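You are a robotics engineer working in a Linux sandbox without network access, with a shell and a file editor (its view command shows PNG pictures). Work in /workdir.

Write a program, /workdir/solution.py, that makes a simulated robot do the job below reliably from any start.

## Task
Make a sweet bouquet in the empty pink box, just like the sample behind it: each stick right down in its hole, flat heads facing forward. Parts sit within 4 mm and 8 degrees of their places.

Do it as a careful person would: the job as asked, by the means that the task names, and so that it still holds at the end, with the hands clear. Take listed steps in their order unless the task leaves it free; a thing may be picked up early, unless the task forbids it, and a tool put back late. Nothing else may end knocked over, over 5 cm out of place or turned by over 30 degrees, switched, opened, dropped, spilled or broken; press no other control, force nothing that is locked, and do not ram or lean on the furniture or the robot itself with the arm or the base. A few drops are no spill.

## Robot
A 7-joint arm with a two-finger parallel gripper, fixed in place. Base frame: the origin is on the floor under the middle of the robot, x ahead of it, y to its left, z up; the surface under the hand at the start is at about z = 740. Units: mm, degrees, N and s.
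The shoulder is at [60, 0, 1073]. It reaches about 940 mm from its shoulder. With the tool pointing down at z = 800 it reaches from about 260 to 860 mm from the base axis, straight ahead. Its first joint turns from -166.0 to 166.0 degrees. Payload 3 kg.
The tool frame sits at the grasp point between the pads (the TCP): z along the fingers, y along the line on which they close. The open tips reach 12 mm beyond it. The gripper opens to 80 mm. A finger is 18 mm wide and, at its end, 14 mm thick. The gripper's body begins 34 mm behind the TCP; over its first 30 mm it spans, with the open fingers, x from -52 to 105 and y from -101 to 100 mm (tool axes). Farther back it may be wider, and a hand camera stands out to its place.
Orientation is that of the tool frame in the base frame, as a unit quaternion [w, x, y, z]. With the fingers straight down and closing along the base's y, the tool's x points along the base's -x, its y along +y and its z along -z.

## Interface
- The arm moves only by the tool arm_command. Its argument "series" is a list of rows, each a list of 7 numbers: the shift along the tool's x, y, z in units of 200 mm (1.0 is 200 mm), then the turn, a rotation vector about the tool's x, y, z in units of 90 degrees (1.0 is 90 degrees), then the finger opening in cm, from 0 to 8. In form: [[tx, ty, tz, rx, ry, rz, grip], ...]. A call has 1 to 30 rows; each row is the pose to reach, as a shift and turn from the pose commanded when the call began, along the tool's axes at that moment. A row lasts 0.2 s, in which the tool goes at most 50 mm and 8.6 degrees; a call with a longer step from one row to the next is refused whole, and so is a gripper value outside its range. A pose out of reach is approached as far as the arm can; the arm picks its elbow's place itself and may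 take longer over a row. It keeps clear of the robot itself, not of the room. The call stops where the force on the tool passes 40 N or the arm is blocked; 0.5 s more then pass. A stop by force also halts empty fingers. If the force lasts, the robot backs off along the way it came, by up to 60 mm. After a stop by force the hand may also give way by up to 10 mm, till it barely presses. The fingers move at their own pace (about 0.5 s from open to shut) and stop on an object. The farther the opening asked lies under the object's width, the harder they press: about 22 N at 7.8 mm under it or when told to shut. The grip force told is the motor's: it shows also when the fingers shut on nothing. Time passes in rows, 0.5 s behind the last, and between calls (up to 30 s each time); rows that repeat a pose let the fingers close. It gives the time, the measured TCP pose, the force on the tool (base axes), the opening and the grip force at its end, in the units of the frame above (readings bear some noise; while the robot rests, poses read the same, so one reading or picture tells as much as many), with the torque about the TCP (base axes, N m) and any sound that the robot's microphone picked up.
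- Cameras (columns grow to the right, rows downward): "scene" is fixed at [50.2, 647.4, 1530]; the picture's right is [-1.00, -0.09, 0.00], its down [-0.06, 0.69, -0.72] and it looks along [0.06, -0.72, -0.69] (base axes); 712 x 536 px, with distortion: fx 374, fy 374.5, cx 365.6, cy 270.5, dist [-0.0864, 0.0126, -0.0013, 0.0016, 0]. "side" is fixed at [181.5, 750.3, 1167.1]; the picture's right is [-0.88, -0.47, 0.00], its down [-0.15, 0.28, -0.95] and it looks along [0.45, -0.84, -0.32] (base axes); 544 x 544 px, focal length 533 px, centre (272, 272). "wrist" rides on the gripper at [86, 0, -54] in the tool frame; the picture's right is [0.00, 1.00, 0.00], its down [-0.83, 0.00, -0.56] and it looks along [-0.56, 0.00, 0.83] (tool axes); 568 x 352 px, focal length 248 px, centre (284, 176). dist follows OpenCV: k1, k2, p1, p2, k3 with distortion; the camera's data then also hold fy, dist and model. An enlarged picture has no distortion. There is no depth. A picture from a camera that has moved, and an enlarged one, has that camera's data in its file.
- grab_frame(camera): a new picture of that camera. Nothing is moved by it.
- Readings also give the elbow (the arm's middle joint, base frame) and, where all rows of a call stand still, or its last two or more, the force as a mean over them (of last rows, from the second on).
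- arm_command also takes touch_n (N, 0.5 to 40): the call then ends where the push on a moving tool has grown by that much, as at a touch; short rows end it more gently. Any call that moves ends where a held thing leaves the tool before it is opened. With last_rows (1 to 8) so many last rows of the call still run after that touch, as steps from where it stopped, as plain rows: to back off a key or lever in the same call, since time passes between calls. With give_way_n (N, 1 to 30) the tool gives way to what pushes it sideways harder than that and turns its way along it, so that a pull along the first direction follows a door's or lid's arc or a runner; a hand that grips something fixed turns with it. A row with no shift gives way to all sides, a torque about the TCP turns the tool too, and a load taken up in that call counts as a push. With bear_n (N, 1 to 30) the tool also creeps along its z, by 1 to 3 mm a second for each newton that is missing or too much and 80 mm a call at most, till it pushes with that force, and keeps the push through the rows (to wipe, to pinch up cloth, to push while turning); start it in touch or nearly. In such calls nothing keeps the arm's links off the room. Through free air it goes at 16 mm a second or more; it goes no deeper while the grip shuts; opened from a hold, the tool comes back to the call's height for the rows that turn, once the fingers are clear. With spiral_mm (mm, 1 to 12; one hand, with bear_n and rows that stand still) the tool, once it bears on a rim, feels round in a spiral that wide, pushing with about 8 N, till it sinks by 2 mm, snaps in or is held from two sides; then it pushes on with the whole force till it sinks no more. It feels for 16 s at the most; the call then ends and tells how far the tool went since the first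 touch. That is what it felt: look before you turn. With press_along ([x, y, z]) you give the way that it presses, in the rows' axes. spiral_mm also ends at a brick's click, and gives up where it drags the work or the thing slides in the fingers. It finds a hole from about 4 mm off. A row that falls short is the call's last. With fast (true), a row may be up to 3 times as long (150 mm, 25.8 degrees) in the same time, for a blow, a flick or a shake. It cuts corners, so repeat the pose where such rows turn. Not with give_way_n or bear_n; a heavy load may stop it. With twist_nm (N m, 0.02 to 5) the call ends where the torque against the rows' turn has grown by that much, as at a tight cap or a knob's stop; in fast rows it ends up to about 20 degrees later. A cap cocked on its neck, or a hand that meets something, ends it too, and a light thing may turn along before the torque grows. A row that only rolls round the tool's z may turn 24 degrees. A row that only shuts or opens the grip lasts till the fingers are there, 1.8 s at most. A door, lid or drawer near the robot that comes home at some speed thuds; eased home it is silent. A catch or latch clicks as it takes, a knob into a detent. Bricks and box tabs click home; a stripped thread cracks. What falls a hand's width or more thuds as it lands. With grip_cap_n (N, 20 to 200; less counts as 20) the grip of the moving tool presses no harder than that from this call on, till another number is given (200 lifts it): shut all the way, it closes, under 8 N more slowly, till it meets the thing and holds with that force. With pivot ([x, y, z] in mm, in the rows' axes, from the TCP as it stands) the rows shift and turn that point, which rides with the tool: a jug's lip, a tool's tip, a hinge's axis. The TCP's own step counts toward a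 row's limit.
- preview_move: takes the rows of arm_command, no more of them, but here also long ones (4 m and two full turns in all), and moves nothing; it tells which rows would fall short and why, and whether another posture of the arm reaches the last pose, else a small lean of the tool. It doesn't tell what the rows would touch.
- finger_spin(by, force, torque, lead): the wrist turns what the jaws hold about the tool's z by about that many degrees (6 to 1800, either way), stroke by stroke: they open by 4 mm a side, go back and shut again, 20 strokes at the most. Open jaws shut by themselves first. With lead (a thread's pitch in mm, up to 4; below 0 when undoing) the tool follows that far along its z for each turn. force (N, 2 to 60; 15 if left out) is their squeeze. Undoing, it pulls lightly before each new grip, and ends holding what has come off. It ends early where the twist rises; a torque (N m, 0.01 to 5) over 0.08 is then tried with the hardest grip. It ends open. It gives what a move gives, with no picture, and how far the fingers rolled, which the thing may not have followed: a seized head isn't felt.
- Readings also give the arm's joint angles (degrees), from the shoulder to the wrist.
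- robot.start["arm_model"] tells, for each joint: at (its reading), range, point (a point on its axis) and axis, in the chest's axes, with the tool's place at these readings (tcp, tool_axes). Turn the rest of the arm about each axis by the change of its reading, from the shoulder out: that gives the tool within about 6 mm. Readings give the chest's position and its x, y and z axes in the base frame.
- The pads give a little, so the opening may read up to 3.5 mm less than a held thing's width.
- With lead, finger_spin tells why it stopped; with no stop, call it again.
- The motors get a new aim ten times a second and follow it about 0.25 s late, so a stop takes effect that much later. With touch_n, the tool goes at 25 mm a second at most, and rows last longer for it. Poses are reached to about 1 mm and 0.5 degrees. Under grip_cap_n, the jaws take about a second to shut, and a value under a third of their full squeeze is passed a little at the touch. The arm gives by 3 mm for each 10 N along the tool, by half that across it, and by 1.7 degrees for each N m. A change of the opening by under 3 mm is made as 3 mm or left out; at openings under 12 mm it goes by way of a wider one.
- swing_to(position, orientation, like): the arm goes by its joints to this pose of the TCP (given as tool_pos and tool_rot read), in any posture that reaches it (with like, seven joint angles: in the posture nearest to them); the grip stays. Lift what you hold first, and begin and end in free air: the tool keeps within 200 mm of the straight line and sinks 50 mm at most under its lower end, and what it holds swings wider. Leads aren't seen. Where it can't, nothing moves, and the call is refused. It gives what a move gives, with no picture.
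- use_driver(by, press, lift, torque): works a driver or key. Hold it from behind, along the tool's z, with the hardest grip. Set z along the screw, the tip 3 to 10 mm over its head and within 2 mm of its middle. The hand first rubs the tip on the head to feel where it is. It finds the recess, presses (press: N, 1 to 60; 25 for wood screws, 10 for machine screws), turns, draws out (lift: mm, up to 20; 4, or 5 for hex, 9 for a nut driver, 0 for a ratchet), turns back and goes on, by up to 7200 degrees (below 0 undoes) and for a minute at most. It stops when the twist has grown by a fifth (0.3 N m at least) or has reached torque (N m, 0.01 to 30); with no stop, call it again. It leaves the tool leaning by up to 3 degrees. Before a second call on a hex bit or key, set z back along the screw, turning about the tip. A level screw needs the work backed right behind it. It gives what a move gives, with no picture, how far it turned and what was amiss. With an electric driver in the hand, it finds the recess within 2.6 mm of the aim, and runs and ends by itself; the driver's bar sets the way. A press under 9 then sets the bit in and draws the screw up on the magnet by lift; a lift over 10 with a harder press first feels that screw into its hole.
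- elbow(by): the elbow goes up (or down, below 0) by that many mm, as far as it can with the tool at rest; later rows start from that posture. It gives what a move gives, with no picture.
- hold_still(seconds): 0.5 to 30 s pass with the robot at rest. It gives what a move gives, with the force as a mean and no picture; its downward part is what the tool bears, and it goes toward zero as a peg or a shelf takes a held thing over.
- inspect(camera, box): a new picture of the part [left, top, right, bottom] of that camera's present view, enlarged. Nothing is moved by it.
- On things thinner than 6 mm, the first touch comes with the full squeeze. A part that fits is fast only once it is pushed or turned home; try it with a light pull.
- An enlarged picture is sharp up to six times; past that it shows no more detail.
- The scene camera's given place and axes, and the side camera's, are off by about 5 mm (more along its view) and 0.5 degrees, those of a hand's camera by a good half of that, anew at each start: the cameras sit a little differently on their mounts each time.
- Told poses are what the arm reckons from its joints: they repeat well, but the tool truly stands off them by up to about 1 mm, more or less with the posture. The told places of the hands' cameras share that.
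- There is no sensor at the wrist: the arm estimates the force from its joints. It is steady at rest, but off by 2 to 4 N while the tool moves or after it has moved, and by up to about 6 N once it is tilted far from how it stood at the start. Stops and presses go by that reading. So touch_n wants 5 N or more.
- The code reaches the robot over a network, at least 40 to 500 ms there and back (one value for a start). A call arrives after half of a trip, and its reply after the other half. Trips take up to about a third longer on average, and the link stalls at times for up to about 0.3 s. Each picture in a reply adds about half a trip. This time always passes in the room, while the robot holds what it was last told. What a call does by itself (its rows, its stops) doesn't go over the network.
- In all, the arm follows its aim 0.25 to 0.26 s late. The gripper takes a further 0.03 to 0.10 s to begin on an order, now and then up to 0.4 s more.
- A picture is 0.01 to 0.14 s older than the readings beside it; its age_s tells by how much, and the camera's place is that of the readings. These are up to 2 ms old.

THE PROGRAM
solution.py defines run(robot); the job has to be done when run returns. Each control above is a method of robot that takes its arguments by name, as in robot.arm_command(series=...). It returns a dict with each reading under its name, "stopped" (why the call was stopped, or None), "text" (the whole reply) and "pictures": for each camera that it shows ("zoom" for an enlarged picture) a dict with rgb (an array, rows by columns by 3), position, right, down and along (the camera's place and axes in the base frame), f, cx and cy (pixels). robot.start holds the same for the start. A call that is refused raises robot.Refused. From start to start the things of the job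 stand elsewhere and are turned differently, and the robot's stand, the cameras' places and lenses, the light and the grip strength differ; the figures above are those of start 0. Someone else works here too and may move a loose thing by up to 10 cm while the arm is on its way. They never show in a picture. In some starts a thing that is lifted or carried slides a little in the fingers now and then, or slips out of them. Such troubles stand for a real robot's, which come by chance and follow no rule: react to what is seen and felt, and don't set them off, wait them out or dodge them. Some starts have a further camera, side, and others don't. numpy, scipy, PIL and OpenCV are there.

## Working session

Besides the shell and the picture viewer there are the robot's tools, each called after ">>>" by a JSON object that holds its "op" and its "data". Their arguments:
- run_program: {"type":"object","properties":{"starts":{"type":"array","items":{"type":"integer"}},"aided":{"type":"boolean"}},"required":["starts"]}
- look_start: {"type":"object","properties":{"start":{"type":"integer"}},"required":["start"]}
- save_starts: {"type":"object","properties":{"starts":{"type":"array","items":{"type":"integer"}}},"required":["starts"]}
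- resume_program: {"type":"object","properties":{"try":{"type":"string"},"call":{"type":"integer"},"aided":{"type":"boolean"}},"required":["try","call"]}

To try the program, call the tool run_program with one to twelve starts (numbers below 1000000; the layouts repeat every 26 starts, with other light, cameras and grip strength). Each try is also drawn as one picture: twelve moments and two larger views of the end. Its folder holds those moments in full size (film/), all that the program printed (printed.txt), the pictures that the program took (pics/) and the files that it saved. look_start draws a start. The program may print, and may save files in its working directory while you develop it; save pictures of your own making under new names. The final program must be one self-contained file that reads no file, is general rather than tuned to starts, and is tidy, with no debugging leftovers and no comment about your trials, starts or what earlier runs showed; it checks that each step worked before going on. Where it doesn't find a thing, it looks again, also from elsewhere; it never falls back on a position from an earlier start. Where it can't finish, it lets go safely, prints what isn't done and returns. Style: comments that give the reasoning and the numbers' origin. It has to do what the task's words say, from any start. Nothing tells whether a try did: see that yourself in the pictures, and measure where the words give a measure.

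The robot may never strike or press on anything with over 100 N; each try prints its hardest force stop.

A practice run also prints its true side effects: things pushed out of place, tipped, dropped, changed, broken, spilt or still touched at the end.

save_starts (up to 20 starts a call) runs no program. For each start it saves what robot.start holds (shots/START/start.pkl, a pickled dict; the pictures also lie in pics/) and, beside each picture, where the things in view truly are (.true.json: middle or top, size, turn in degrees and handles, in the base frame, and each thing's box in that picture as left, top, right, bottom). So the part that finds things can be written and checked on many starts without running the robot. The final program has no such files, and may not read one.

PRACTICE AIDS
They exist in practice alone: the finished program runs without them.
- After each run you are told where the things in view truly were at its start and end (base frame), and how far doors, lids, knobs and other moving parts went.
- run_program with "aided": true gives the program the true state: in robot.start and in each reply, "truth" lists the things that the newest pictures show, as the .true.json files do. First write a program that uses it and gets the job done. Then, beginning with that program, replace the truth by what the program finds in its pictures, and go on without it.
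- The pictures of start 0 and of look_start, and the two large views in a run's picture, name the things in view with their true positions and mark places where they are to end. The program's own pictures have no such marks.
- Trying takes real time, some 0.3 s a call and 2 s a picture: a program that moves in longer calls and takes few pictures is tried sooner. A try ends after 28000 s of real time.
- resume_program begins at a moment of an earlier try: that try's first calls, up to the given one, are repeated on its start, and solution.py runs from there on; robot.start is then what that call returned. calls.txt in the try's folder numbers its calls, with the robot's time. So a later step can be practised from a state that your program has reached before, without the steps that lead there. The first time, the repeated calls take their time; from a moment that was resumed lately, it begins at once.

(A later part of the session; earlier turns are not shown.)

```bash
cd /workdir && cat src/h_scene.py
```

```text
# ---------------------------------------------------------------- what is known of the scene

class Scene:
    """The table and the things on it, as the pictures have shown them so far."""

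    def __init__(self, model):
        self.model, self.table = model, None
        # A stick left quite upright may fall into its hole's corner, 4.5 mm off at a tall
        # one's middle. Leaned a little, it rests against a side, as those in the fan do.
        self.box, self.sample, self.stands = bouquet_box("box", 0.7 * PLAY), bouquet_box("sample"), []
        self.sweets = []        # those of the kit, wherever they are
        self.pattern = []       # those of the sample

    def holders(self):
        found = [holder for holder in (self.box, *self.stands, self.sample) if holder.pose is not None]
        return found + [plinth(self.sample)] if self.sample.pose is not None else found

    def obstacles(self, without=(), also=()):
        sweets = [sweet for sweet in (*self.sweets, *self.pattern, *also) if sweet not in without]
        return Obstacles(self.model, self.table, self.holders(), sweets)

    def free_holes(self, holder):
        taken = {sweet.hole for sweet in self.sweets + self.pattern if sweet.holder is holder}
        return [hole for hole in range(len(holder.holes)) if hole not in taken]

    def wanted(self, hole):
        """The sample's sweet in a hole."""
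        return next((sweet for sweet in self.pattern if sweet.hole == hole), None)

    def placed(self, sweet):
        return sweet.holder is self.box and str(sweet) == str(self.wanted(sweet.hole))

    def unfilled(self):
        filled = {sweet.hole for sweet in self.sweets if self.placed(sweet)}
        return sorted(sweet.hole for sweet in self.pattern if sweet.hole not in filled)

    def kit(self):
        """The sweets that may be moved: those of the sample's sorts that are not in place yet."""
        sorts = {str(self.wanted(hole)) for hole in self.unfilled()}
        return [sweet for sweet in self.sweets if str(sweet) in sorts and not self.placed(sweet)]

    def refit_holder(self, holder, views, reaches=(4, 2, 1.5), known=False, calibrate=False):
        """Fits a block anew, with the sweets in it. It is left as it was if it does not fit
        (False) or is not in view (None). A known block that has stayed scores over 0.5."""
        before = holder.pose
        share = fit_holder(holder, views, reaches, self.free_holes(holder), known=known, calibrate=calibrate)
        if share is None or share < (0.4 if known else 0.15):
            holder.pose = before
            return None if share is None else False
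        for sweet in self.sweets:
            if sweet.holder is holder:
                sweet.pose = holder.pose @ inverse(before) @ sweet.pose
        return True

    def find_box(self, views):
        """Other white patches (the card, the sample) show no holes: the box's are 0.2 to 0.5
        darker. When it is sought anew, most of them may be filled, but the sample is known."""
        places = [snap_to_holes(self.box, place, views) for place in search_holder(self.box, views, self.table.z + self.box.size[2])
                  if not self.pattern or self.sample.distance(place[:3, 3]) > 30]
        contrasts = [np.percentile(hole_contrast(self.box, place, views), 95 if self.pattern else 70) for place in places]
        self.box.pose = places[int(np.argmax(contrasts))] if max(contrasts, default=0) > 0.1 else None
        if self.box.pose is not None and not self.refit_holder(self.box, views, (8, 4, 2)):
            self.box.pose = None

    def find_stands(self, views):
        """A stand is nearly square, so only the fit of its rims tells which way it lies."""
        for place in search_holder(stand(), views, self.table.z + stand().size[2]):
            if self.table.inside(place[:3, 3]) > 50 and all(other.distance(place[:3, 3]) > 50 for other in self.holders()):
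                blocks = stand(), stand()
                for block, yaw in zip(blocks, (0, 90)):
                    block.pose = snap_to_holes(block, place @ pose(turn(yaw * EZ)), views)
                shares = [fit_holder(block, views, (4, 2, 1.5)) or 0 for block in blocks]
                if max(shares) > 0.25:
                    self.stands.append(blocks[int(np.argmax(shares))])

    def blind(self, view, sweet):
        return blind_spots(view, sweet, self.sweets + self.pattern, self.holders())

    def clear_views(self, sweet, views):
        """The views that show the most of a sweet, eight at the most, and their blind spots."""
        rated = []
        for view in views:
            if view.frames(sweet.pose[:3, 3], 10):
                blind = self.blind(view, sweet)
                rated.append((colour_share(sweet, [view], [blind])[1] * view.scale(sweet.pose[:3, 3]), view, blind))
        rated = sorted(rated, key=lambda entry: -entry[0])[:8]
        return [entry[1] for entry in rated], [entry[2] for entry in rated]

    def lying_flat(self, sweet):
        """The pose near a sweet's in which it lies flat on the table or a block, if there is one."""
        middle, up = sweet.pose[:3, 3], sweet.pose[:3, 2]
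        levels = [self.table.z] + [holder.pose[2, 3] for holder in self.holders()]
        gaps = np.array(levels) + sweet.kind.half[1] - middle[2]
        gap = gaps[np.abs(gaps).argmin()]
        if abs(gap) < 3 and sweet.kind is BALL:
            return shifted(sweet.pose, gap * EZ)
        if abs(gap) < 3 and abs(up[2]) < 0.04 and abs(sweet.pose[2, 1]) > 0.96:
            return frame_of(up * (1, 1, 0), sweet.pose[2, 1] * EZ, middle + gap * EZ)
        return None

    def sunk(self, sweet):
        """How deep a sweet's stick would lie in the table or in a block, apart from its holes."""
        stick = carry(sweet.pose, np.outer(span(0.3, 1, 0.05), sweet.kind.tip))
        depths = [self.table.z - stick[:, 2]]
        for holder in (holder for holder in self.holders() if len(holder.holes)):
            from_holes = np.linalg.norm(carry(inverse(holder.pose @ holder.holes), stick)[..., :2], axis=-1).min(0)
            depths.append(-holder.distance(stick) * (from_holes > MOUTH_RADIUS))
        return np.max(depths)

    def refit(self, sweet, views, blinds, loosely=False):
        """Fits a sweet within what its support leaves free. Gives how well it fits, from 0
        to 1 (true ones score over 0.3), or None if too little of it is in view. For a sweet
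        that is known, a third of its colour will do, as glare may take the rest."""
        def coloured():
            return min(1, colour_share(sweet, views, blinds)[0] * (1 if loosely else 3))

        if colour_share(sweet, views, blinds)[1] < 0.4:
            return None
        if sweet.holder:        # a stick is loose in its hole by 2 degrees, about the hole's middle
            anchor = sweet.holder.pose @ sweet.holder.holes[sweet.hole] @ pose(pos=-HOLE_DEPTH / 2 * EZ)
            spin = 20 if len(views) > 1 else 3      # one view hardly shows how a face is turned
            return fit_sweet(sweet, views, blinds, anchor, (0.7, 0.7, 1, 1.5, 1.5, spin))[0] * coloured()
        leeway = (10, 10, 10, 15, 15, 15) if loosely else (4, 4, 1, 1.5, 1.5, 5)
        outline, stick = fit_sweet(sweet, views, blinds, pose(pos=sweet.pose[:3, 3]), leeway)
        flat = self.lying_flat(sweet)
        if flat is not None:
            sweet.pose, tilt = flat, 2 if sweet.kind is BALL else 0.2
            fit_sweet(sweet, views, blinds, pose(pos=flat[:3, 3]), (4, 4, 0.1, tilt, tilt, 5), (2.5, 2))
        return outline * coloured() * min(1, 0.3 + stick) * np.clip(1 - self.sunk(sweet) / 15, 0.2, 1)

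    def rate(self, sweet, views):
        """Fits a sweet that is only supposed so far, from other beginnings too if need be."""
        views, blinds = self.clear_views(sweet, views)
        slides = [] if sweet.holder else [pose(pos=side * sweet.kind.half[2] / 2 * EZ) for side in (-1, 1)]
        spins = [] if sweet.kind is BALL else [pose(turn(angle * EZ)) for angle in (-50, 50, 90)]
        best = (0, sweet.pose)
        for place in sweet.pose @ np.array([np.eye(4), *slides, *spins]):
            sweet.pose = place
            if best[0] < 0.45 and colour_share(sweet, views, blinds)[0] > 0.3:
                quality = self.refit(sweet, views, blinds, loosely=True) or 0
                best = max(best, (quality, sweet.pose), key=lambda entry: entry[0])
        sweet.pose = best[1]
        return best[0] and best[0] * (1 - colour_around(sweet, views, blinds)) ** 2

    def admit(self, supposed, views, into, least=0.25):
        """Takes up the supposed sweets that fit and have their place to themselves, best
        first; a stick in a hole is likelier than a loose one."""
        def crowded(sweet):
            return any(np.linalg.norm((sweet.pose - other.pose)[:3, 3]) < (22 if alike(sweet.colour, other.colour) else 10)
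                       or sweet.holder and (sweet.holder, sweet.hole) == (other.holder, other.hole)
                       for other in self.sweets + self.pattern)

        supposed = [sweet for sweet in supposed if not crowded(sweet)]
        for sweet in supposed:
            sweet.quality = self.rate(sweet, views)
        for sweet in sorted(supposed, key=lambda sweet: -sweet.quality - 0.15 * bool(sweet.holder)):
            if sweet.quality > least and not crowded(sweet):
                into.append(sweet)

    def read_holes(self, holder, views, into):
        """Supposes each sort in each free hole. Sweets that are known hide others, so it
        is done till nothing more turns up."""
        count = -1
        while count < len(into):
            count = len(into)
            supposed = [Sweet(kind, colour, holder.seat(hole, kind), holder, hole)
                        for hole in self.free_holes(holder) for kind, colour in SORTS]
            self.admit([sweet for sweet in supposed if colour_share(sweet, views)[0] > 0.2], views, into)

    def bearers(self, colour, middle, views):
        """The sweets that a head of this colour at this place may belong to. A stick hardly
        shows against the white box, so there it is supposed all round."""
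        on_box = self.box.distance(middle) < 20 and middle[2] > self.box.pose[2, 3]
        supposed, level = [], [turn(about * EZ) @ EX for about in range(0, 360, 15) if on_box]
        for kind in [kind for kind in KINDS if colour in kind.colours]:
            supposed += [Sweet(kind, colour, frame_of(-way, EZ, middle))
                         for way in stick_directions(kind, middle, views, self.holders(), self.table) + level]
            supposed += [Sweet(kind, colour, holder.seat(hole, kind), holder, hole)
                         for holder in (self.box, *self.stands) for hole in self.free_holes(holder)
                         if np.linalg.norm(holder.seat(hole, kind)[:3, 3] - middle) < 10]
        return supposed

    def find_strays(self, views):
        heads = []
        for colour, middle in stray_heads(views, self.sweets + self.pattern, self.holders(), self.table):
            if all(other != colour or np.linalg.norm(middle - place) > 15 for other, place in heads):
                heads.append((colour, middle))
        self.admit([sweet for head in heads for sweet in self.bearers(*head, views)], views, self.sweets)

    def review(self, sweet, views):
        """Decides anew, with close views, what a loose head belongs to, if to a sweet at all."""
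        self.sweets.remove(sweet)
        count = len(self.sweets)
        self.admit([sweet] + self.bearers(sweet.colour, sweet.pose[:3, 3], views), views, self.sweets,
                   0.25 if sweet.kind is BOW else 0.35)
        del self.sweets[count + 1:]
        for found in self.sweets[count:]:
            found.seen_close = True

    def find_sweets(self, views):
        """Keeps the known sweets that are still in their places and looks for the others."""
        for sweet in list(self.sweets):
            quality = self.refit(sweet, *self.clear_views(sweet, views))
            if quality is not None and quality < 0.2:
                self.sweets.remove(sweet)
        for _ in range(2):
            for holder in (self.box, *self.stands):
                self.read_holes(holder, views, self.sweets)
            self.find_strays(views)

    def lacking(self, load=None):
        """The sorts of the sample of which the kit has shown too few."""
        held = [load.sweet] if load else []
        wanted, found = (Counter(map(str, sweets)) for sweets in (self.pattern, self.sweets + held))
        return list(wanted - found)


class Unfinished(Exception):
    """The job cannot be carried on."""


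class Surprise(Exception):
    """Something is not as the scene has it, near a place or else at the work in hand."""

    def __init__(self, message, place=None):
        super().__init__(message)
        self.place = place


class Surveyor:
    """Takes the camera about and keeps the scene up to date."""

    def __init__(self, robot):
        self.robot, self.arm, self.camera = robot, Arm(robot), Camera(robot.start["pictures"]["wrist"])
        self.scene, self.surveyed = Scene(self.arm.model), False

    def picture(self, target=None, width=None):
        """The wrist camera's whole view, or so many mm of it round a target."""
        camera, arm = self.camera, self.arm
        if width is None:
            picture = self.robot.grab_frame(camera="wrist")["pictures"]["wrist"]
        else:
            local = carry(inverse(arm.measured() @ MOUNT), target)
            half = camera.size / 2 * np.clip(width * camera.f / local[2] / camera.size[0], 1 / 6, 1)
            middle = np.clip(camera.centre + camera.f * local[:2] / local[2], half, camera.size - half)
            box = np.rint(np.r_[middle - half, middle + half]).astype(int).tolist()
            picture = self.robot.inspect(camera="wrist", box=box)["pictures"]["zoom"]
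        return View(picture, camera, arm.width(), arm.load)

    def travel(self, goal, obstacles):
        """Goes to a pose by a clear way; False if there is none."""
        for wary, step in ((False, 40), (True, 15)):
            way = find_way(self.arm, obstacles, self.arm.aim, goal, self.arm.span(), self.arm.load, wary)
            if way is not None:
                break
        for station in way or []:
            if not self.arm.move(station, step):
                if self.arm.reading["stopped"]:
                    raise Surprise(f"the arm was stopped on its way ({self.arm.reading['stopped']})", self.arm.aim[:3, 3])
                return False
        if way:
            self.arm.settle()
        return way is not None

    def look(self, target, distance, direction=EZ, width=None):
        """A list with one view of the target, or with none if the camera cannot get there."""
        obstacles = self.scene.obstacles()
        for tool in view_poses(self.arm, obstacles, target, distance, unit(direction))[:12:3]:
            if self.travel(tool, obstacles):
                return [self.picture(target, width)]
        return []

    def look_round(self, target, distance, width, count, first=0, slant=30):
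        """Views of a target from evenly spread sides."""
        bearings = heading(-target) + first + (np.arange(count) - (count - 1) / 2) * 360 / max(count, 3)
        return [view for bearing in bearings
                for view in self.look(target, distance, turn(bearing * EZ) @ turn(slant * EY) @ EZ, width)]

    def close_views(self, sweet, first=0):
        return self.look_round(carry(sweet.pose, sweet.kind.tip / 3), 250, 300, 2, first, 25)

    def first_look(self):
        """Nothing is known of the room yet but that the way back toward the base is free. From
        there, three views of 98 degrees each, 50 apart, show the table and its walls. If they
        do not, it looks again from higher up, and learns the wood's colour anew."""
        views = [View(self.robot.start["pictures"]["wrist"], self.camera, self.arm.width())]
        outward = self.arm.aim[:3, 3] * (1, 1, 0)
        for height, asides in ((380, (-50, 0, 50)), (450, (0, 40, -40))):
            place = 330 * unit(outward) + (TABLE_Z + height) * EZ
            self.arm.move(pose(self.arm.aim[:3, :3], place))
            for aside in asides:
                self.arm.move(pose(turn((heading(outward) + aside) * EZ) @ DOWN, place))
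                views.append(self.picture())
            self.scene.table = Table(views, TABLE_Z)
            if self.scene.table.found:
                return views
            self.camera.wood, views = None, []
        raise Unfinished("the table was not found")

    def tour(self, attempt):
        """Views from above of the table round the box, every 190 mm; each attempt has its
        own places and goes farther. From 430 mm the hand passes over all that is not yet known."""
        table, box = self.scene.table, self.scene.box
        middle = 650 * unit(self.arm.aim[:3, 3] * (1, 1, 0)) if box.pose is None else box.pose[:3, 3] * (1, 1, 0)
        steps = 190 * (np.arange(-4, 5) + 0.5 * (attempt % 2))
        around = lattice(steps + 63 * (attempt // 2), steps, [0]) @ table.axes.T
        targets = middle + around[np.linalg.norm(around, axis=1) < 450 + 100 * attempt] + table.z * EZ
        radius = np.linalg.norm(targets[:, :2], axis=1)
        wanted = (radius > 420) & (radius < 950) & (table.inside(targets) > 60) & (table.pillar_distance(targets) > -80)
        targets, views = list(targets[wanted]), []
        while targets:
            target = targets.pop(int(np.argmin(np.linalg.norm(targets - self.arm.aim[:3, 3], axis=1))))
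            views += self.look(target, 430)
        return views

    def calibrate(self, views):
        """The box's holes, seen from all sides, tell how the camera really sits. Gives all the
        views so far; but if the box has been moved meanwhile, those are void and it begins anew."""
        scene, box, camera = self.scene, self.scene.box, self.camera
        close = self.look_round(box.pose[:3, 3], 290, 340, 4)
        scene.refit_holder(box, views + close, (8, 4, 4, 2, 1.5, 1.5), calibrate=True)
        camera.calibrated = True
        if not close or not scene.refit_holder(box, close, known=True):
            camera.calibrated, camera.error, box.pose = False, np.eye(4), None
            return self.first_look()
        scene.table = Table(views + close, box.pose[2, 3] - box.size[2])
        return views + close

    def read_sample(self, views):
        scene, sample = self.scene, self.scene.sample
        search_sample(sample, views, scene.table.z + PLINTH_HEIGHT + sample.size[2], scene.box)
        if sample.pose is None:
            return []
        middle, close = carry(sample.pose, 50 * EZ), []
        for aside in (-25, 25):
            close += self.look(middle, 330, sample.pose[:3, :3] @ turn(aside * EY) @ (0, -0.6, 1), 420)
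        scene.pattern.clear()
        scene.refit_holder(sample, views + close, (8, 4, 2))
        scene.read_holes(sample, views + close, scene.pattern)
        return close

    def survey(self, near=None):
        """Finds all that the job needs, looking again from elsewhere for what is lacking.
        Where a place is given, it looks there first."""
        scene, first = self.scene, not self.surveyed
        views = self.first_look() if first else []
        for attempt in range(0 if first or near is None else -1, 4):
            if first and scene.box.pose is None:
                scene.find_box(views)
            views += self.tour(attempt) if attempt >= 0 else self.look_round(near * (1, 1, 0) + scene.table.z * EZ, 430, None, 3, slant=18)
            if not views:
                continue
            if first:
                scene.table = Table(views, scene.table.z)
            for holder in (scene.box, *scene.stands):
                if holder.pose is not None and scene.refit_holder(holder, views, (6, 3, 1.5), known=not first) is False:
                    holder.pose = None
            scene.stands = [block for block in scene.stands if block.pose is not None]
            scene.sweets = [sweet for sweet in scene.sweets if not sweet.holder or sweet.holder.pose is not None]
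            if scene.box.pose is None:
                scene.find_box(views)
            if scene.box.pose is not None and not self.camera.calibrated:
                views = self.calibrate(views)
            if scene.box.pose is None:
                continue
            scene.find_stands(views)
            if first and (attempt or scene.free_holes(scene.sample)):
                views += self.read_sample(views)
            if first:
                scene.table.set_pillars(scene.holders(), scene.sweets)
            scene.find_sweets(views)
            for sweet in [sweet for sweet in scene.sweets if not sweet.holder and not sweet.seen_close]:
                views += self.close_views(sweet, 90 * attempt)
                scene.review(sweet, views)
            if scene.lacking(self.arm.load):
                scene.find_sweets(views)
            if first:
                scene.table.set_pillars(scene.holders(), scene.sweets)
            if not scene.lacking(self.arm.load) and not (first and scene.free_holes(scene.sample)):
                break
        if scene.box.pose is None or not scene.pattern:
            raise Unfinished("the empty box or the sample was not found")
        self.surveyed = True
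```

```bash
cd /workdir && cat src/j_work.py src/k_run.py
```

```text
# ---------------------------------------------------------------- making the moves

TOUCH = 6.0         # N; the reading wanders by up to 4 N while the arm moves
SEATED = (-8, 15)   # mm short of its seat that a stick in its hole may seem, if it has slid in the pads
# Where a stick's tip tries for its hole, the likeliest first: mostly along the way that it
# swings about the pads' line of closing. The countersink takes a tip that is 2.7 mm off, so
# these leave no gap.
PECKS = sorted(((4.5 * (along + aside % 2 / 2), 3.9 * aside) for along in range(-4, 5) for aside in range(-2, 3)),
               key=lambda peck: np.hypot(peck[0], 2 * peck[1]))[:13]


def log(*words):  # DEV
    print(*[np.round(w, 1) if isinstance(w, (float, np.ndarray, np.floating)) else w for w in words])  # DEV


class Worker(Surveyor):
    """Takes and places the sweets, and checks each step by eye and by touch."""

    def __init__(self, robot):
        super().__init__(robot)
        self.planner = Planner(self.arm, self.scene)
        self.focus = None       # the place of the work in hand
        self.checked = set()    # holes of the box that were looked at, with no mishap since

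    def confirm(self, view, holder=None):
        """Holds a new view against the scene, and fits the block at hand anew unless its
        top is seen at under 20 degrees."""
        scene = self.scene
        for sweet in scene.sweets:
            if view.frames(sweet.pose[:3, 3], -15) and view.scale(sweet.pose[:3, 3]) > 0.8:
                share, seen = colour_share(sweet, [view], [scene.blind(view, sweet)])
                if seen > 0.8 and share < 0.1 and not sweet.doubted:
                    sweet.doubted = True
                    raise Surprise(f"a {sweet} is no longer where it was", sweet.pose[:3, 3])
        if holder and angle_between(view.eye - holder.pose[:3, 3], EZ) < 70:
            before = holder.pose  # DEV
            fits = scene.refit_holder(holder, [view], known=True)
            log("   holder", fits, (holder.pose - before)[:2, 3], difference(holder.pose, before)[1])  # DEV
            if fits is False:
                raise Surprise(f"the {holder.name} is no longer where it was", holder.pose[:3, 3])

    def sight(self, sweet, holder=None):
        """Takes a picture and fits a sweet anew to it, unless it is hidden."""
        view = self.picture()
        self.confirm(view, holder)
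        before = sweet.pose
        quality = self.scene.refit(sweet, [view], [self.scene.blind(view, sweet)])
        log("   sight", quality and quality * 100, (sweet.pose - before)[:3, 3], turn_of(before[:3, :3].T @ sweet.pose[:3, :3]))  # DEV
        if quality is not None and quality < 0.2:
            sweet.pose = before
            raise Surprise(f"a {sweet} is not as it should be", before[:3, 3])

    def check_load(self, near):
        """Finds how the held sweet lies in the hand, in view of bare wood near a pose, since
        a stick hardly shows against the white box. Some grips hide the stick altogether."""
        load, obstacles = self.arm.load, self.scene.obstacles()
        if not unseen(load.sweet.kind, inverse(load.grip)[None])[0] and any(
                self.travel(tool, obstacles) for tool in backdrops(obstacles, near, load)[:9:3]):
            grip = stick_in_hand(self.picture(), load)
            load.grip = load.grip if grip is None else grip
            log("   load", grip is not None, "turn", turn_of(load.grip[:3, :3] @ load.taken[:3, :3].T), "tip", carry(load.grip, load.sweet.kind.tip) - carry(load.taken, load.sweet.kind.tip),  # DEV
                "w", self.arm.width(), "at", (self.arm.aim - near)[:3, 3].round())  # DEV

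    def approach(self, tool, opening):
        """Goes to a pose with the fingers no wider than need be, and opens them there."""
        arm = self.arm
        if opening < arm.opening:
            arm.grip(opening)
        if arm.width() > opening + 3.5:
            arm.grip(arm.width() + 2 * GAP)
            raise Surprise("something was still between the fingers", arm.aim[:3, 3])
        if not self.travel(tool, self.scene.obstacles()):
            self.planner.failed.append(backed(tool, -HOVER))
            raise Surprise("the hand found no way to its work")
        if opening > arm.opening:
            arm.grip(opening)

    def pinch(self, move):
        """Looks at a sweet from close by, comes in round it and shuts the fingers on it."""
        arm, sweet = self.arm, move.sweet
        self.approach(backed(sweet.pose @ move.hold, HOVER), move.width + 2 * GAP)
        self.sight(sweet, sweet.holder)
        tool = sweet.pose @ move.hold
        aim = tool if sweet.holder else shifted(tool, -0.7 * EZ)    # brushing the table is better than pinching too high
        arm.move(backed(aim, HOVER))
        arm.touch(aim, TOUCH + 2)
        there = difference(arm.measured(), tool)[0] < 3
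        if there:
            arm.grip(0)
            off = (inverse(arm.measured()) @ tool)[:3, 3] * (1, 0, 1)       # the pads centre it between them
            arm.load = Load(sweet, shifted(inverse(squared(sweet.kind, move.hold)), off), move.width)
        log("   shut", there, arm.width(), move.width, np.array(arm.reading["contact_force"]), (arm.measured() - tool)[:3, 3])  # DEV
        if not arm.holds():
            arm.load = None
            arm.grip(max(arm.width(), move.width) + 2 * GAP)
            arm.move(backed(arm.aim, HOVER), step=15)
            self.planner.failed.append(tool)
            sweet.seen_close = False
            raise Surprise(f"the fingers did not get a {sweet} between them")
        self.scene.sweets.remove(sweet)

    def take(self, move):
        self.pinch(move)
        sweet = move.sweet
        self.planner.note(move)
        sweet.holder = sweet.hole = None
        if not self.arm.move(shifted(self.arm.aim, move.out), step=15):
            self.planner.failed.append(sweet.pose @ move.hold)
            raise Surprise(f"a {sweet} did not come up ({self.arm.reading['stopped']})")

    def lower(self, place, axis, force=TOUCH, past=2.5):
        """Lowers the held sweet by touch, to a little past its place; tells how far short it stays."""
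        arm = self.arm
        arm.touch(shifted(place, -past * axis) @ inverse(arm.load.grip), force, step=1.5)
        if not arm.holds():
            raise Surprise(f"a {arm.load.sweet} slipped in or out of the fingers")
        short = (arm.measured() @ arm.load.grip - place)[:3, 3] @ axis
        log("   down", short, bool(arm.reading["stopped"]), np.array(arm.reading["contact_force"]))  # DEV
        return short

    def bring(self, spot):
        """Takes the held sweet to the way out of its spot."""
        arm, load = self.arm, self.arm.load
        if not self.travel(shifted(spot.pose, spot.out) @ inverse(load.grip), self.scene.obstacles()):
            self.planner.failed.append(spot.pose @ inverse(load.grip))
            raise Surprise(f"the hand found no way with a {load.sweet}")
        if not arm.holds():
            raise Surprise(f"a {load.sweet} slipped in or out of the fingers", arm.aim[:3, 3])

    def across(self, axis, along, aside):
        """A shift across a hole: along the way that a stick swings in the pads, and aside from that."""
        return carry(frame_of(axis, self.arm.aim[:3, 1] + 0.01 * self.arm.aim[:3, 0]), (along, aside, 0))

    def sink(self, seat, axis):
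        """Lowers a stick into its hole, and tells how far short of its seat it stays. One that is
        cocked or off the middle jams in the countersink or further down, so it is eased to each side
        by the hole's play. Only then, and only well past the mouth, comes a firmer push, as that may
        slide the sweet in the pads or fold it over."""
        arm, place = self.arm, seat
        first = short = self.lower(place, axis)
        for along, aside, force in ((-1.5, 0, 1), (1.5, 0, 1), (0, -1.5, 1), (0, 1.5, 1), (0, 0, 2.5)):
            if short > 3 and first < HOLE_DEPTH - (2 if force == 1 else 8):
                place = shifted(seat, self.across(axis, along, aside))
                arm.move(shifted(place, (short + 4) * axis) @ inverse(arm.load.grip), step=5)
                short = self.lower(place, axis, force * TOUCH)
        if short < -2 or short < 3 and not arm.reading["stopped"]:      # the bottom has not been felt yet
            short = self.lower(place, axis, past=2 - SEATED[0])
        return short

    def peck(self, seat, axis):
        """Tries a stick in its hole. If it stays out, or finds no bottom, it is lifted again."""
        self.arm.move(shifted(seat, (HOLE_DEPTH + 7) * axis) @ inverse(self.arm.load.grip), step=15)
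        short = self.sink(seat, axis)
        if not SEATED[0] < short < SEATED[1]:
            self.arm.move(shifted(self.arm.aim, (HOLE_DEPTH + 7 - min(short, HOLE_DEPTH)) * axis), step=15)
        return short

    def insert(self, spot):
        """Looks at the stick, then at the hole, and tries. A touch on the top tells how far the
        sweet has slid along its stick, so it looks and tries once more; then it pecks round about.
        If the top seems to sink meanwhile, the stick is folding over, and more pecks are no use."""
        arm, load, axis = self.arm, self.arm.load, unit(spot.out)
        in_holder, top = inverse(spot.holder.pose) @ spot.pose, 0
        for count, (along, aside) in enumerate([(0, 0), *PECKS]):
            if count < 2:
                self.check_load(shifted(spot.pose, spot.out) @ inverse(load.grip))
                self.bring(spot)
                self.confirm(self.picture(), spot.holder)
                spot.pose = spot.holder.pose @ in_holder
            short = self.peck(shifted(spot.pose, self.across(axis, along, aside)), axis)
            if short <= SEATED[0]:
                break
            if short < SEATED[1]:
                load.sweet.fault = short / 3
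                return
            self.checked.clear()
            if count == 0 and short > HOLE_DEPTH + 1.5:
                load.taken, load.grip = (grip @ pose(pos=(HOLE_DEPTH - short) * EZ) for grip in (load.taken, load.grip))
            elif short < top - 3:
                break
            else:
                top = max(top, short)
        self.bring(spot)
        load.unsure = True
        raise Surprise(f"a {load.sweet} did not go into its hole")

    def release(self, place, holder=None, hole=None):
        arm, sweet = self.arm, self.arm.load.sweet
        opening, arm.load = arm.load.width + 2 * GAP, None
        arm.grip(opening)
        sweet.pose, sweet.holder, sweet.hole = place, holder, hole
        self.scene.sweets.append(sweet)
        if not arm.move(backed(arm.aim, HOVER), step=15):
            raise Surprise(f"the hand did not get clear of a {sweet}")

    def lay(self, spot):
        """Lowers the held sweet till its head is on the table. A sloping stick touches first
        and turns in the pads; one that stays on end is left to topple."""
        arm, load = self.arm, self.arm.load
        self.bring(spot)
        fall = spot.pose[2, 3] - self.scene.table.z - load.sweet.kind.half[1] + 7
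        if self.lower(shifted(spot.pose, -fall * EZ), EZ) > fall + 17 and not load.unsure:
            arm.move(shifted(arm.aim, spot.out), step=15)
            load.unsure = True
            raise Surprise(f"a {load.sweet} met something on its way down to the table")
        self.release(arm.measured() @ load.grip)
        self.examine(load.sweet)

    def put(self, spot):
        load = self.arm.load
        sweet, self.focus = load.sweet, spot.pose[:3, 3]
        if not spot.holder:
            self.lay(spot)
            return
        self.insert(spot)
        self.release(spot.pose, spot.holder, spot.hole)
        if sweet.kind is not BALL and not on_faces(sweet.kind, inverse(load.taken)):
            sweet.fault = max(sweet.fault, 1.1)     # only a grip on its faces squares a head
        self.sight(sweet)

    def right(self, move):
        """Pinches a sweet in its hole, by the faces if it has any, turns it to face forward
        and presses it home."""
        sweet, spot = move.sweet, move.spot
        self.planner.rightings[spot.hole] += 1
        self.checked.discard(spot.hole)
        in_holder = inverse(spot.holder.pose) @ spot.pose
        self.pinch(move)
        seat = spot.holder.pose @ in_holder
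        self.arm.move(shifted(seat, 2 * unit(spot.out)) @ inverse(self.arm.load.grip))
        sweet.fault = self.sink(seat, unit(spot.out)) / 3
        self.release(seat, spot.holder, spot.hole)

    def drag(self, drag):
        """The force is held at a touch's while the hand goes along; at that the pads hold a
        head better than the table does. Three times that force means that it has jammed."""
        arm, sweet = self.arm, drag.sweet
        self.planner.note(drag)
        self.approach(shifted(drag.tool, HOVER * EZ), 0)
        before = sweet.pose
        self.sight(sweet)
        tool = shifted(drag.tool, (sweet.pose - before)[:3, 3])
        arm.move(shifted(tool, HOVER * EZ))
        arm.touch(shifted(tool, -4 * EZ), TOUCH)
        landed = abs((arm.measured() - tool)[2, 3]) < 3
        log("   press", (arm.measured() - tool)[:3, 3])  # DEV
        if landed:
            down = (arm.aim[:3, :3].T @ -EZ).tolist()
            arm.follow(arm.path(arm.aim, shifted(arm.aim, drag.by), step=6), bear_n=TOUCH, press_along=down, touch_n=3 * TOUCH)
            arm.aim = arm.measured()
            log("   dragged", (arm.aim - tool)[:3, 3], arm.reading["stopped"], np.array(arm.reading["contact_force"]))  # DEV
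            sweet.pose = pose(drag.place[:3, :3], sweet.pose[:3, 3] + (arm.aim - tool)[:3, 3] * (1, 1, 0))
        else:
            self.planner.failed.append(tool)
        arm.move(shifted(arm.aim, HOVER * EZ), step=15)
        self.examine(sweet)

    def examine(self, sweet):
        """Looks from two sides at a sweet that has just been let go of on the table."""
        count, before = len(self.scene.sweets), sweet.pose  # DEV
        sweet.seen_close = False
        views = self.close_views(sweet)
        if not views:
            raise Surprise(f"the camera found no way to a {sweet}")
        self.scene.review(sweet, views)
        log("   lies", (self.scene.sweets[-1].pose - before)[:3, 3], difference(self.scene.sweets[-1].pose, before)[1], self.scene.sweets[-1].quality * 100)  # DEV
        if str(sweet) in self.scene.lacking():
            raise Surprise(f"a {sweet} does not lie where it was left")

    def check_box(self):
        """Looks at the bouquet from above and from both sides. What is more than 3 mm too high,
        5 degrees turned or 3.4 mm off at its middle is at fault, which leaves a margin to the 4 mm
        and 8 degrees. Each stick rests against a side of its hole, so only a lean to the front or
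        back can add to that."""
        scene, box = self.scene, self.scene.box
        self.focus = box.pose[:3, 3]
        views = [view for aside in (-20, 0, 20)
                 for view in self.look(carry(box.pose, 60 * EZ), 300, box.pose[:3, :3] @ turn(aside * EY) @ (0, -0.15, 1), 330)]
        if views and scene.refit_holder(box, views, known=True) is False:
            raise Surprise("the box is no longer where it was")
        for sweet in [sweet for sweet in scene.sweets if sweet.holder is box]:
            quality = scene.refit(sweet, *scene.clear_views(sweet, views))
            if quality is not None and quality < 0.2:
                raise Surprise(f"a {sweet} is not in its place in the box")
            off = inverse(box.seat(sweet.hole, sweet.kind)) @ sweet.pose
            turned = 0 if sweet.kind is BALL else wrap(heading(off[:3, 0]), 180)
            log("   check", sweet.hole, quality and quality * 100, off[:3, 3], turned)  # DEV
            lever = (sweet.kind.reach + sweet.kind.half[2] - HOLE_DEPTH) / 2
            lean = np.hypot(off[1, 3] / (sweet.kind.reach - HOLE_DEPTH / 2), np.radians(PLAY))
            sweet.fault = max(off[2, 3] / 3, abs(turned) / 5, lever * lean / 3.4)
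        self.checked = {sweet.hole for sweet in scene.sweets if scene.placed(sweet)}

    def step(self, move):
        self.focus = move.sweet.pose[:3, 3]
        log(describe(move))  # DEV
        if isinstance(move, Drag):
            self.drag(move)
        elif move.sweet.holder and (move.sweet.holder, move.sweet.hole) == (move.spot.holder, move.spot.hole):
            self.right(move)
        else:
            if not self.arm.load:
                self.take(move)
            self.put(move.spot)

    def unjam(self, stations, obstacles):
        """An arm at a joint's limit cannot follow a line. It goes by its joints instead, to the
        nearest station that takes it no closer to anything. Tells whether there was one."""
        arm, model = self.arm, self.arm.model
        goals = [pose(turn(about * EZ)) @ station for station in stations for about in (0, -20, 20)]
        for goal in sorted(goals, key=lambda goal: difference(goal, arm.aim)[0]):
            (posture,), (slack,) = model.posture(goal[None])
            q = arm.joints() + span(0, 1, 0.02)[:, None] * (posture - arm.joints())
            tools = model.forward(q)[0]
            tools = tools @ inverse(tools[0]) @ arm.aim
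            room = np.minimum(obstacles.links_room(q), obstacles.hand_room(tools, arm.span()))
            if arm.load:
                room = np.minimum(room, obstacles.sweet_room(arm.load.sweet.kind, tools @ arm.load.grip))
            if slack > 10 and room.min() > min(room[0], 12) - 2 and arm.swing(posture):
                return True
        return False

    def unwind(self):
        """Near the base, or with its wrist straight, the arm can wind itself into a posture from which
        no line leads on. By its joints it gets back to an upright hand, high over the table."""
        outward = heading(self.arm.aim[:3, 3])
        yaw = lean_and_yaw(self.arm.aim[:3, :3])[1]
        self.unjam([pose(turn((outward + share * wrap(yaw - outward)) * EZ) @ DOWN, turn(outward * EZ) @ (radius, 0, height))
                    for radius, height, share in lattice((420, 550), (1080, 1150), (0, 0.5, 1))], self.scene.obstacles())

    def rise(self):
        """Draws the hand straight up, or else up and inward, to where it is clear of everything."""
        arm, obstacles = self.arm, self.scene.obstacles()
        if arm.width() <= 1:
            arm.load = None
        elif arm.load and not arm.holds():      # it is still there, but has spun from its rim onto its faces
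            arm.load.grip, arm.load.width, arm.load.unsure = arm.load.grip @ pose(turn(90 * EZ)), arm.width(), True
        for _ in range(3):
            stations = stations_above(arm.aim)
            free = arm.model.slack(arm.joints()[None])[0] > 1
            if free and any(self.travel(tool, obstacles) for tool in stations[stations[:, 2, 3] >= 1000]):
                break
            log("   unjam", arm.joints())  # DEV
            if not self.unjam(stations[1:], obstacles):
                arm.touch(backed(arm.aim, HOVER), 2 * TOUCH)
        if arm.astray() or angle_between(arm.aim[:3, 2], -EZ) > 55:
            log("   unwind", arm.joints())  # DEV
            self.unwind()
            log("   unwound", arm.joints(), arm.aim[:3, 3], arm.reading["stopped"])  # DEV

    def work(self):
        """Moves on as long as there is a move. After a surprise the scene is looked over anew,
        and the box is checked whenever a row of it is full, while the hand can still get at it."""
        scene, surprise, stuck = self.scene, Surprise("nothing has been seen yet"), False
        for _ in range(100):        # 15 sweets at three moves each, and as many again for mishaps
            try:
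                if surprise:
                    place, surprise = surprise.place if surprise.place is not None else self.focus, None
                    self.checked.clear()
                    if scene.table:
                        self.rise()
                    self.survey(place)
                filled = {sweet.hole for sweet in scene.sweets if scene.placed(sweet)}
                if not self.arm.load and any(set(row) <= filled and not set(row) <= self.checked for row in scene.box.rows()):
                    self.check_box()
                move = self.planner.next_move()
                if move:
                    stuck = False
                    self.step(move)
                elif stuck or not scene.unfilled():
                    return
                else:
                    stuck = True
                    self.planner.failed.clear()
                    self.rise()
                    self.survey()
            except Surprise as new:
                log("SURPRISE", new)  # DEV
                surprise = new
            except (ValueError, IndexError, self.robot.Refused) as error:    # a fit that came to nothing, or a refused move
                log("SURPRISE Error", __import__("traceback").format_exc())  # DEV
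                surprise = Surprise(str(error))

    def leave(self):
        """Lays down whatever is still in the hand, and takes the hand away."""
        arm = self.arm
        if arm.holds():
            arm.load.unsure = True
            move = self.planner.route([arm.load.sweet], [], aside=True)
            if move:
                self.put(move.spot)
        if arm.holds():         # no good place was found: straight down, till it rests on something
            arm.touch(shifted(arm.aim, (self.scene.table.z - arm.aim[2, 3]) * EZ), TOUCH)
            self.release(arm.measured() @ arm.load.grip)
        self.rise()


def run(robot):
    worker = Worker(robot)
    try:
        worker.work()
    except (Unfinished, Surprise, robot.Refused) as reason:
        print(f"Stopped: {reason}.")
    scene = worker.scene
    for _ in range(3 if scene.table and scene.table.found else 0):
        try:
            worker.leave()
            break
        except (Surprise, robot.Refused) as reason:
            print(f"While leaving: {reason}.")
    if scene.free_holes(scene.sample):
        print(f"Not done: the sample's holes {scene.free_holes(scene.sample)} could not be read.")
    for hole in scene.unfilled():
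        print(f"Not done: the {scene.wanted(hole)} for hole {hole} is not in its place.")
    amiss = [sweet for sweet in scene.sweets if sweet.fault > 1.25 and scene.placed(sweet)]
    for sweet in amiss:
        print(f"Not sure: the {sweet} in hole {sweet.hole} may stand too high or turned.")
    if scene.pattern and not scene.unfilled() and not amiss:
        print(f"The bouquet is made: {len(scene.pattern)} sweets stand as in the sample.")
```

```bash
cd /workdir && ls; ls runs/082_start251 runs/082_start251/pics | head -40; cat rv.py; cat mk.sh fin.sh
```

```text
__pycache__
base.py
calls.py
cast.py
cast2.py
chk.py
col.py
dev.py
e1.py
ed.py
evalfit.py
exp_drag.py
exp_mn.py
exp_pre.py
exp_survey.py
exp_track.py
exp_work.py
fin.sh
fincheck.py
gm.py
handview.py
he14.npy
inh2.py
inhand.py
lg.sh
lib.py
lib0.py
meas1.py
meas2.py
mem.py
mk.sh
mkkeys.py
mont.py
mos.py
mv.py
mv2.py
mv3.py
near.py
pa.sh
pics
plansim.py
probe219.py
prof.py
ps2.py
psall.sh
pv.py
resurvey.py
runs
rv.py
shots
solution.py
src
st.py
start0
stats.py
stops.py
t.py
t0.py
t1.py
t218.py
t218u.py
t219.py
t219b.py
tab.py
tailpics.py
tight.py
v
why.py
why2.py
why3.py
runs/082_start251:
calls.txt
film
film.png
pics
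printed.txt
solution.py

runs/082_start251/pics:
000_scene.json
000_scene.png
000_side.json
000_side.png
000_wrist.json
000_wrist.png
003_wrist.json
003_wrist.png
006_wrist.json
006_wrist.png
008_wrist.json
008_wrist.png
011_wrist.json
011_wrist.png
013_wrist.json
013_wrist.png
016_wrist.json
016_wrist.png
018_wrist.json
018_wrist.png
021_wrist.json
021_wrist.png
023_wrist.json
023_wrist.png
026_wrist.json
026_wrist.png
028_wrist.json
028_wrist.png
031_wrist.json
031_wrist.png
034_wrist.json
from dev import *
import lib
exec(open('/workdir/exp_work.py').read().split('class Proxy')[0])
class R: pass
class Run:
    def __init__(self,d,pics=True):
        self.D=pickle.load(open(f'/workdir/runs/{d}/states.pkl','rb')); self.states=self.D['states']
        self.P=pickle.load(open(f'/workdir/runs/{d}/pics.pkl','rb')) if pics else None
    def at(self,k):
        r=R(); r.start=self.D['start']; S=Worker(r); restore(S,self.states[k],self.D['table']); return S
    def view(self,i,S):
        p,o,l=self.P[i]; L=None
        if l: L=Load(Sweet({k.name:k for k in KINDS}[l[0]],l[1],None),l[2],l[4]); L.taken=l[3]
        v=View(p,S.camera,o,L); v.load=L; return v
def dots(im,v,pts,k,col=(0,255,0),r=1):
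    for p in v.project(pts): cv2.circle(im,tuple(int(c) for c in np.clip((p+.5)*k-.5,-9999,9999).round()),r,col,-1)
def overlay(v,S,k=2,sweets=True):
    im=draw(v,S.scene.sweets if sweets else [],k)
    for h in S.scene.holders():
        if h.name!='plinth':
            dots(im,v,carry(h.pose,h.outline()[0]),k)
            dots(im,v,carry(h.pose,(h.holes[:,None,:3,3]+MOUTH_RADIUS*ring(1,1,12)[:,[0,2,1]]).reshape(-1,3)),k)
    return im
#!/bin/bash
# mk.sh [MODE] : dev build; MODE = None | "'pre'" | "('017_start1',123)"
cd /workdir; (cat src/*.py exp_work.py; echo "MODE=${1:-None}") > solution.py; python3 -m py_compile solution.py && wc -l solution.py
#!/bin/bash
# final build: src without the DEV lines
cd /workdir; python3 - <<'P'
import glob,re
s=''.join(l for f in sorted(glob.glob('src/*.py')) for l in open(f) if '# DEV' not in l)
open('solution.py','w').write(re.sub(r'\n{4,}','\n\n\n',s))
P
python3 -m py_compile solution.py && wc -l solution.py; grep -n "log(\|describe(" solution.py | grep -v "np.log("; python3 -m pyflakes solution.py 2>/dev/null
true
```

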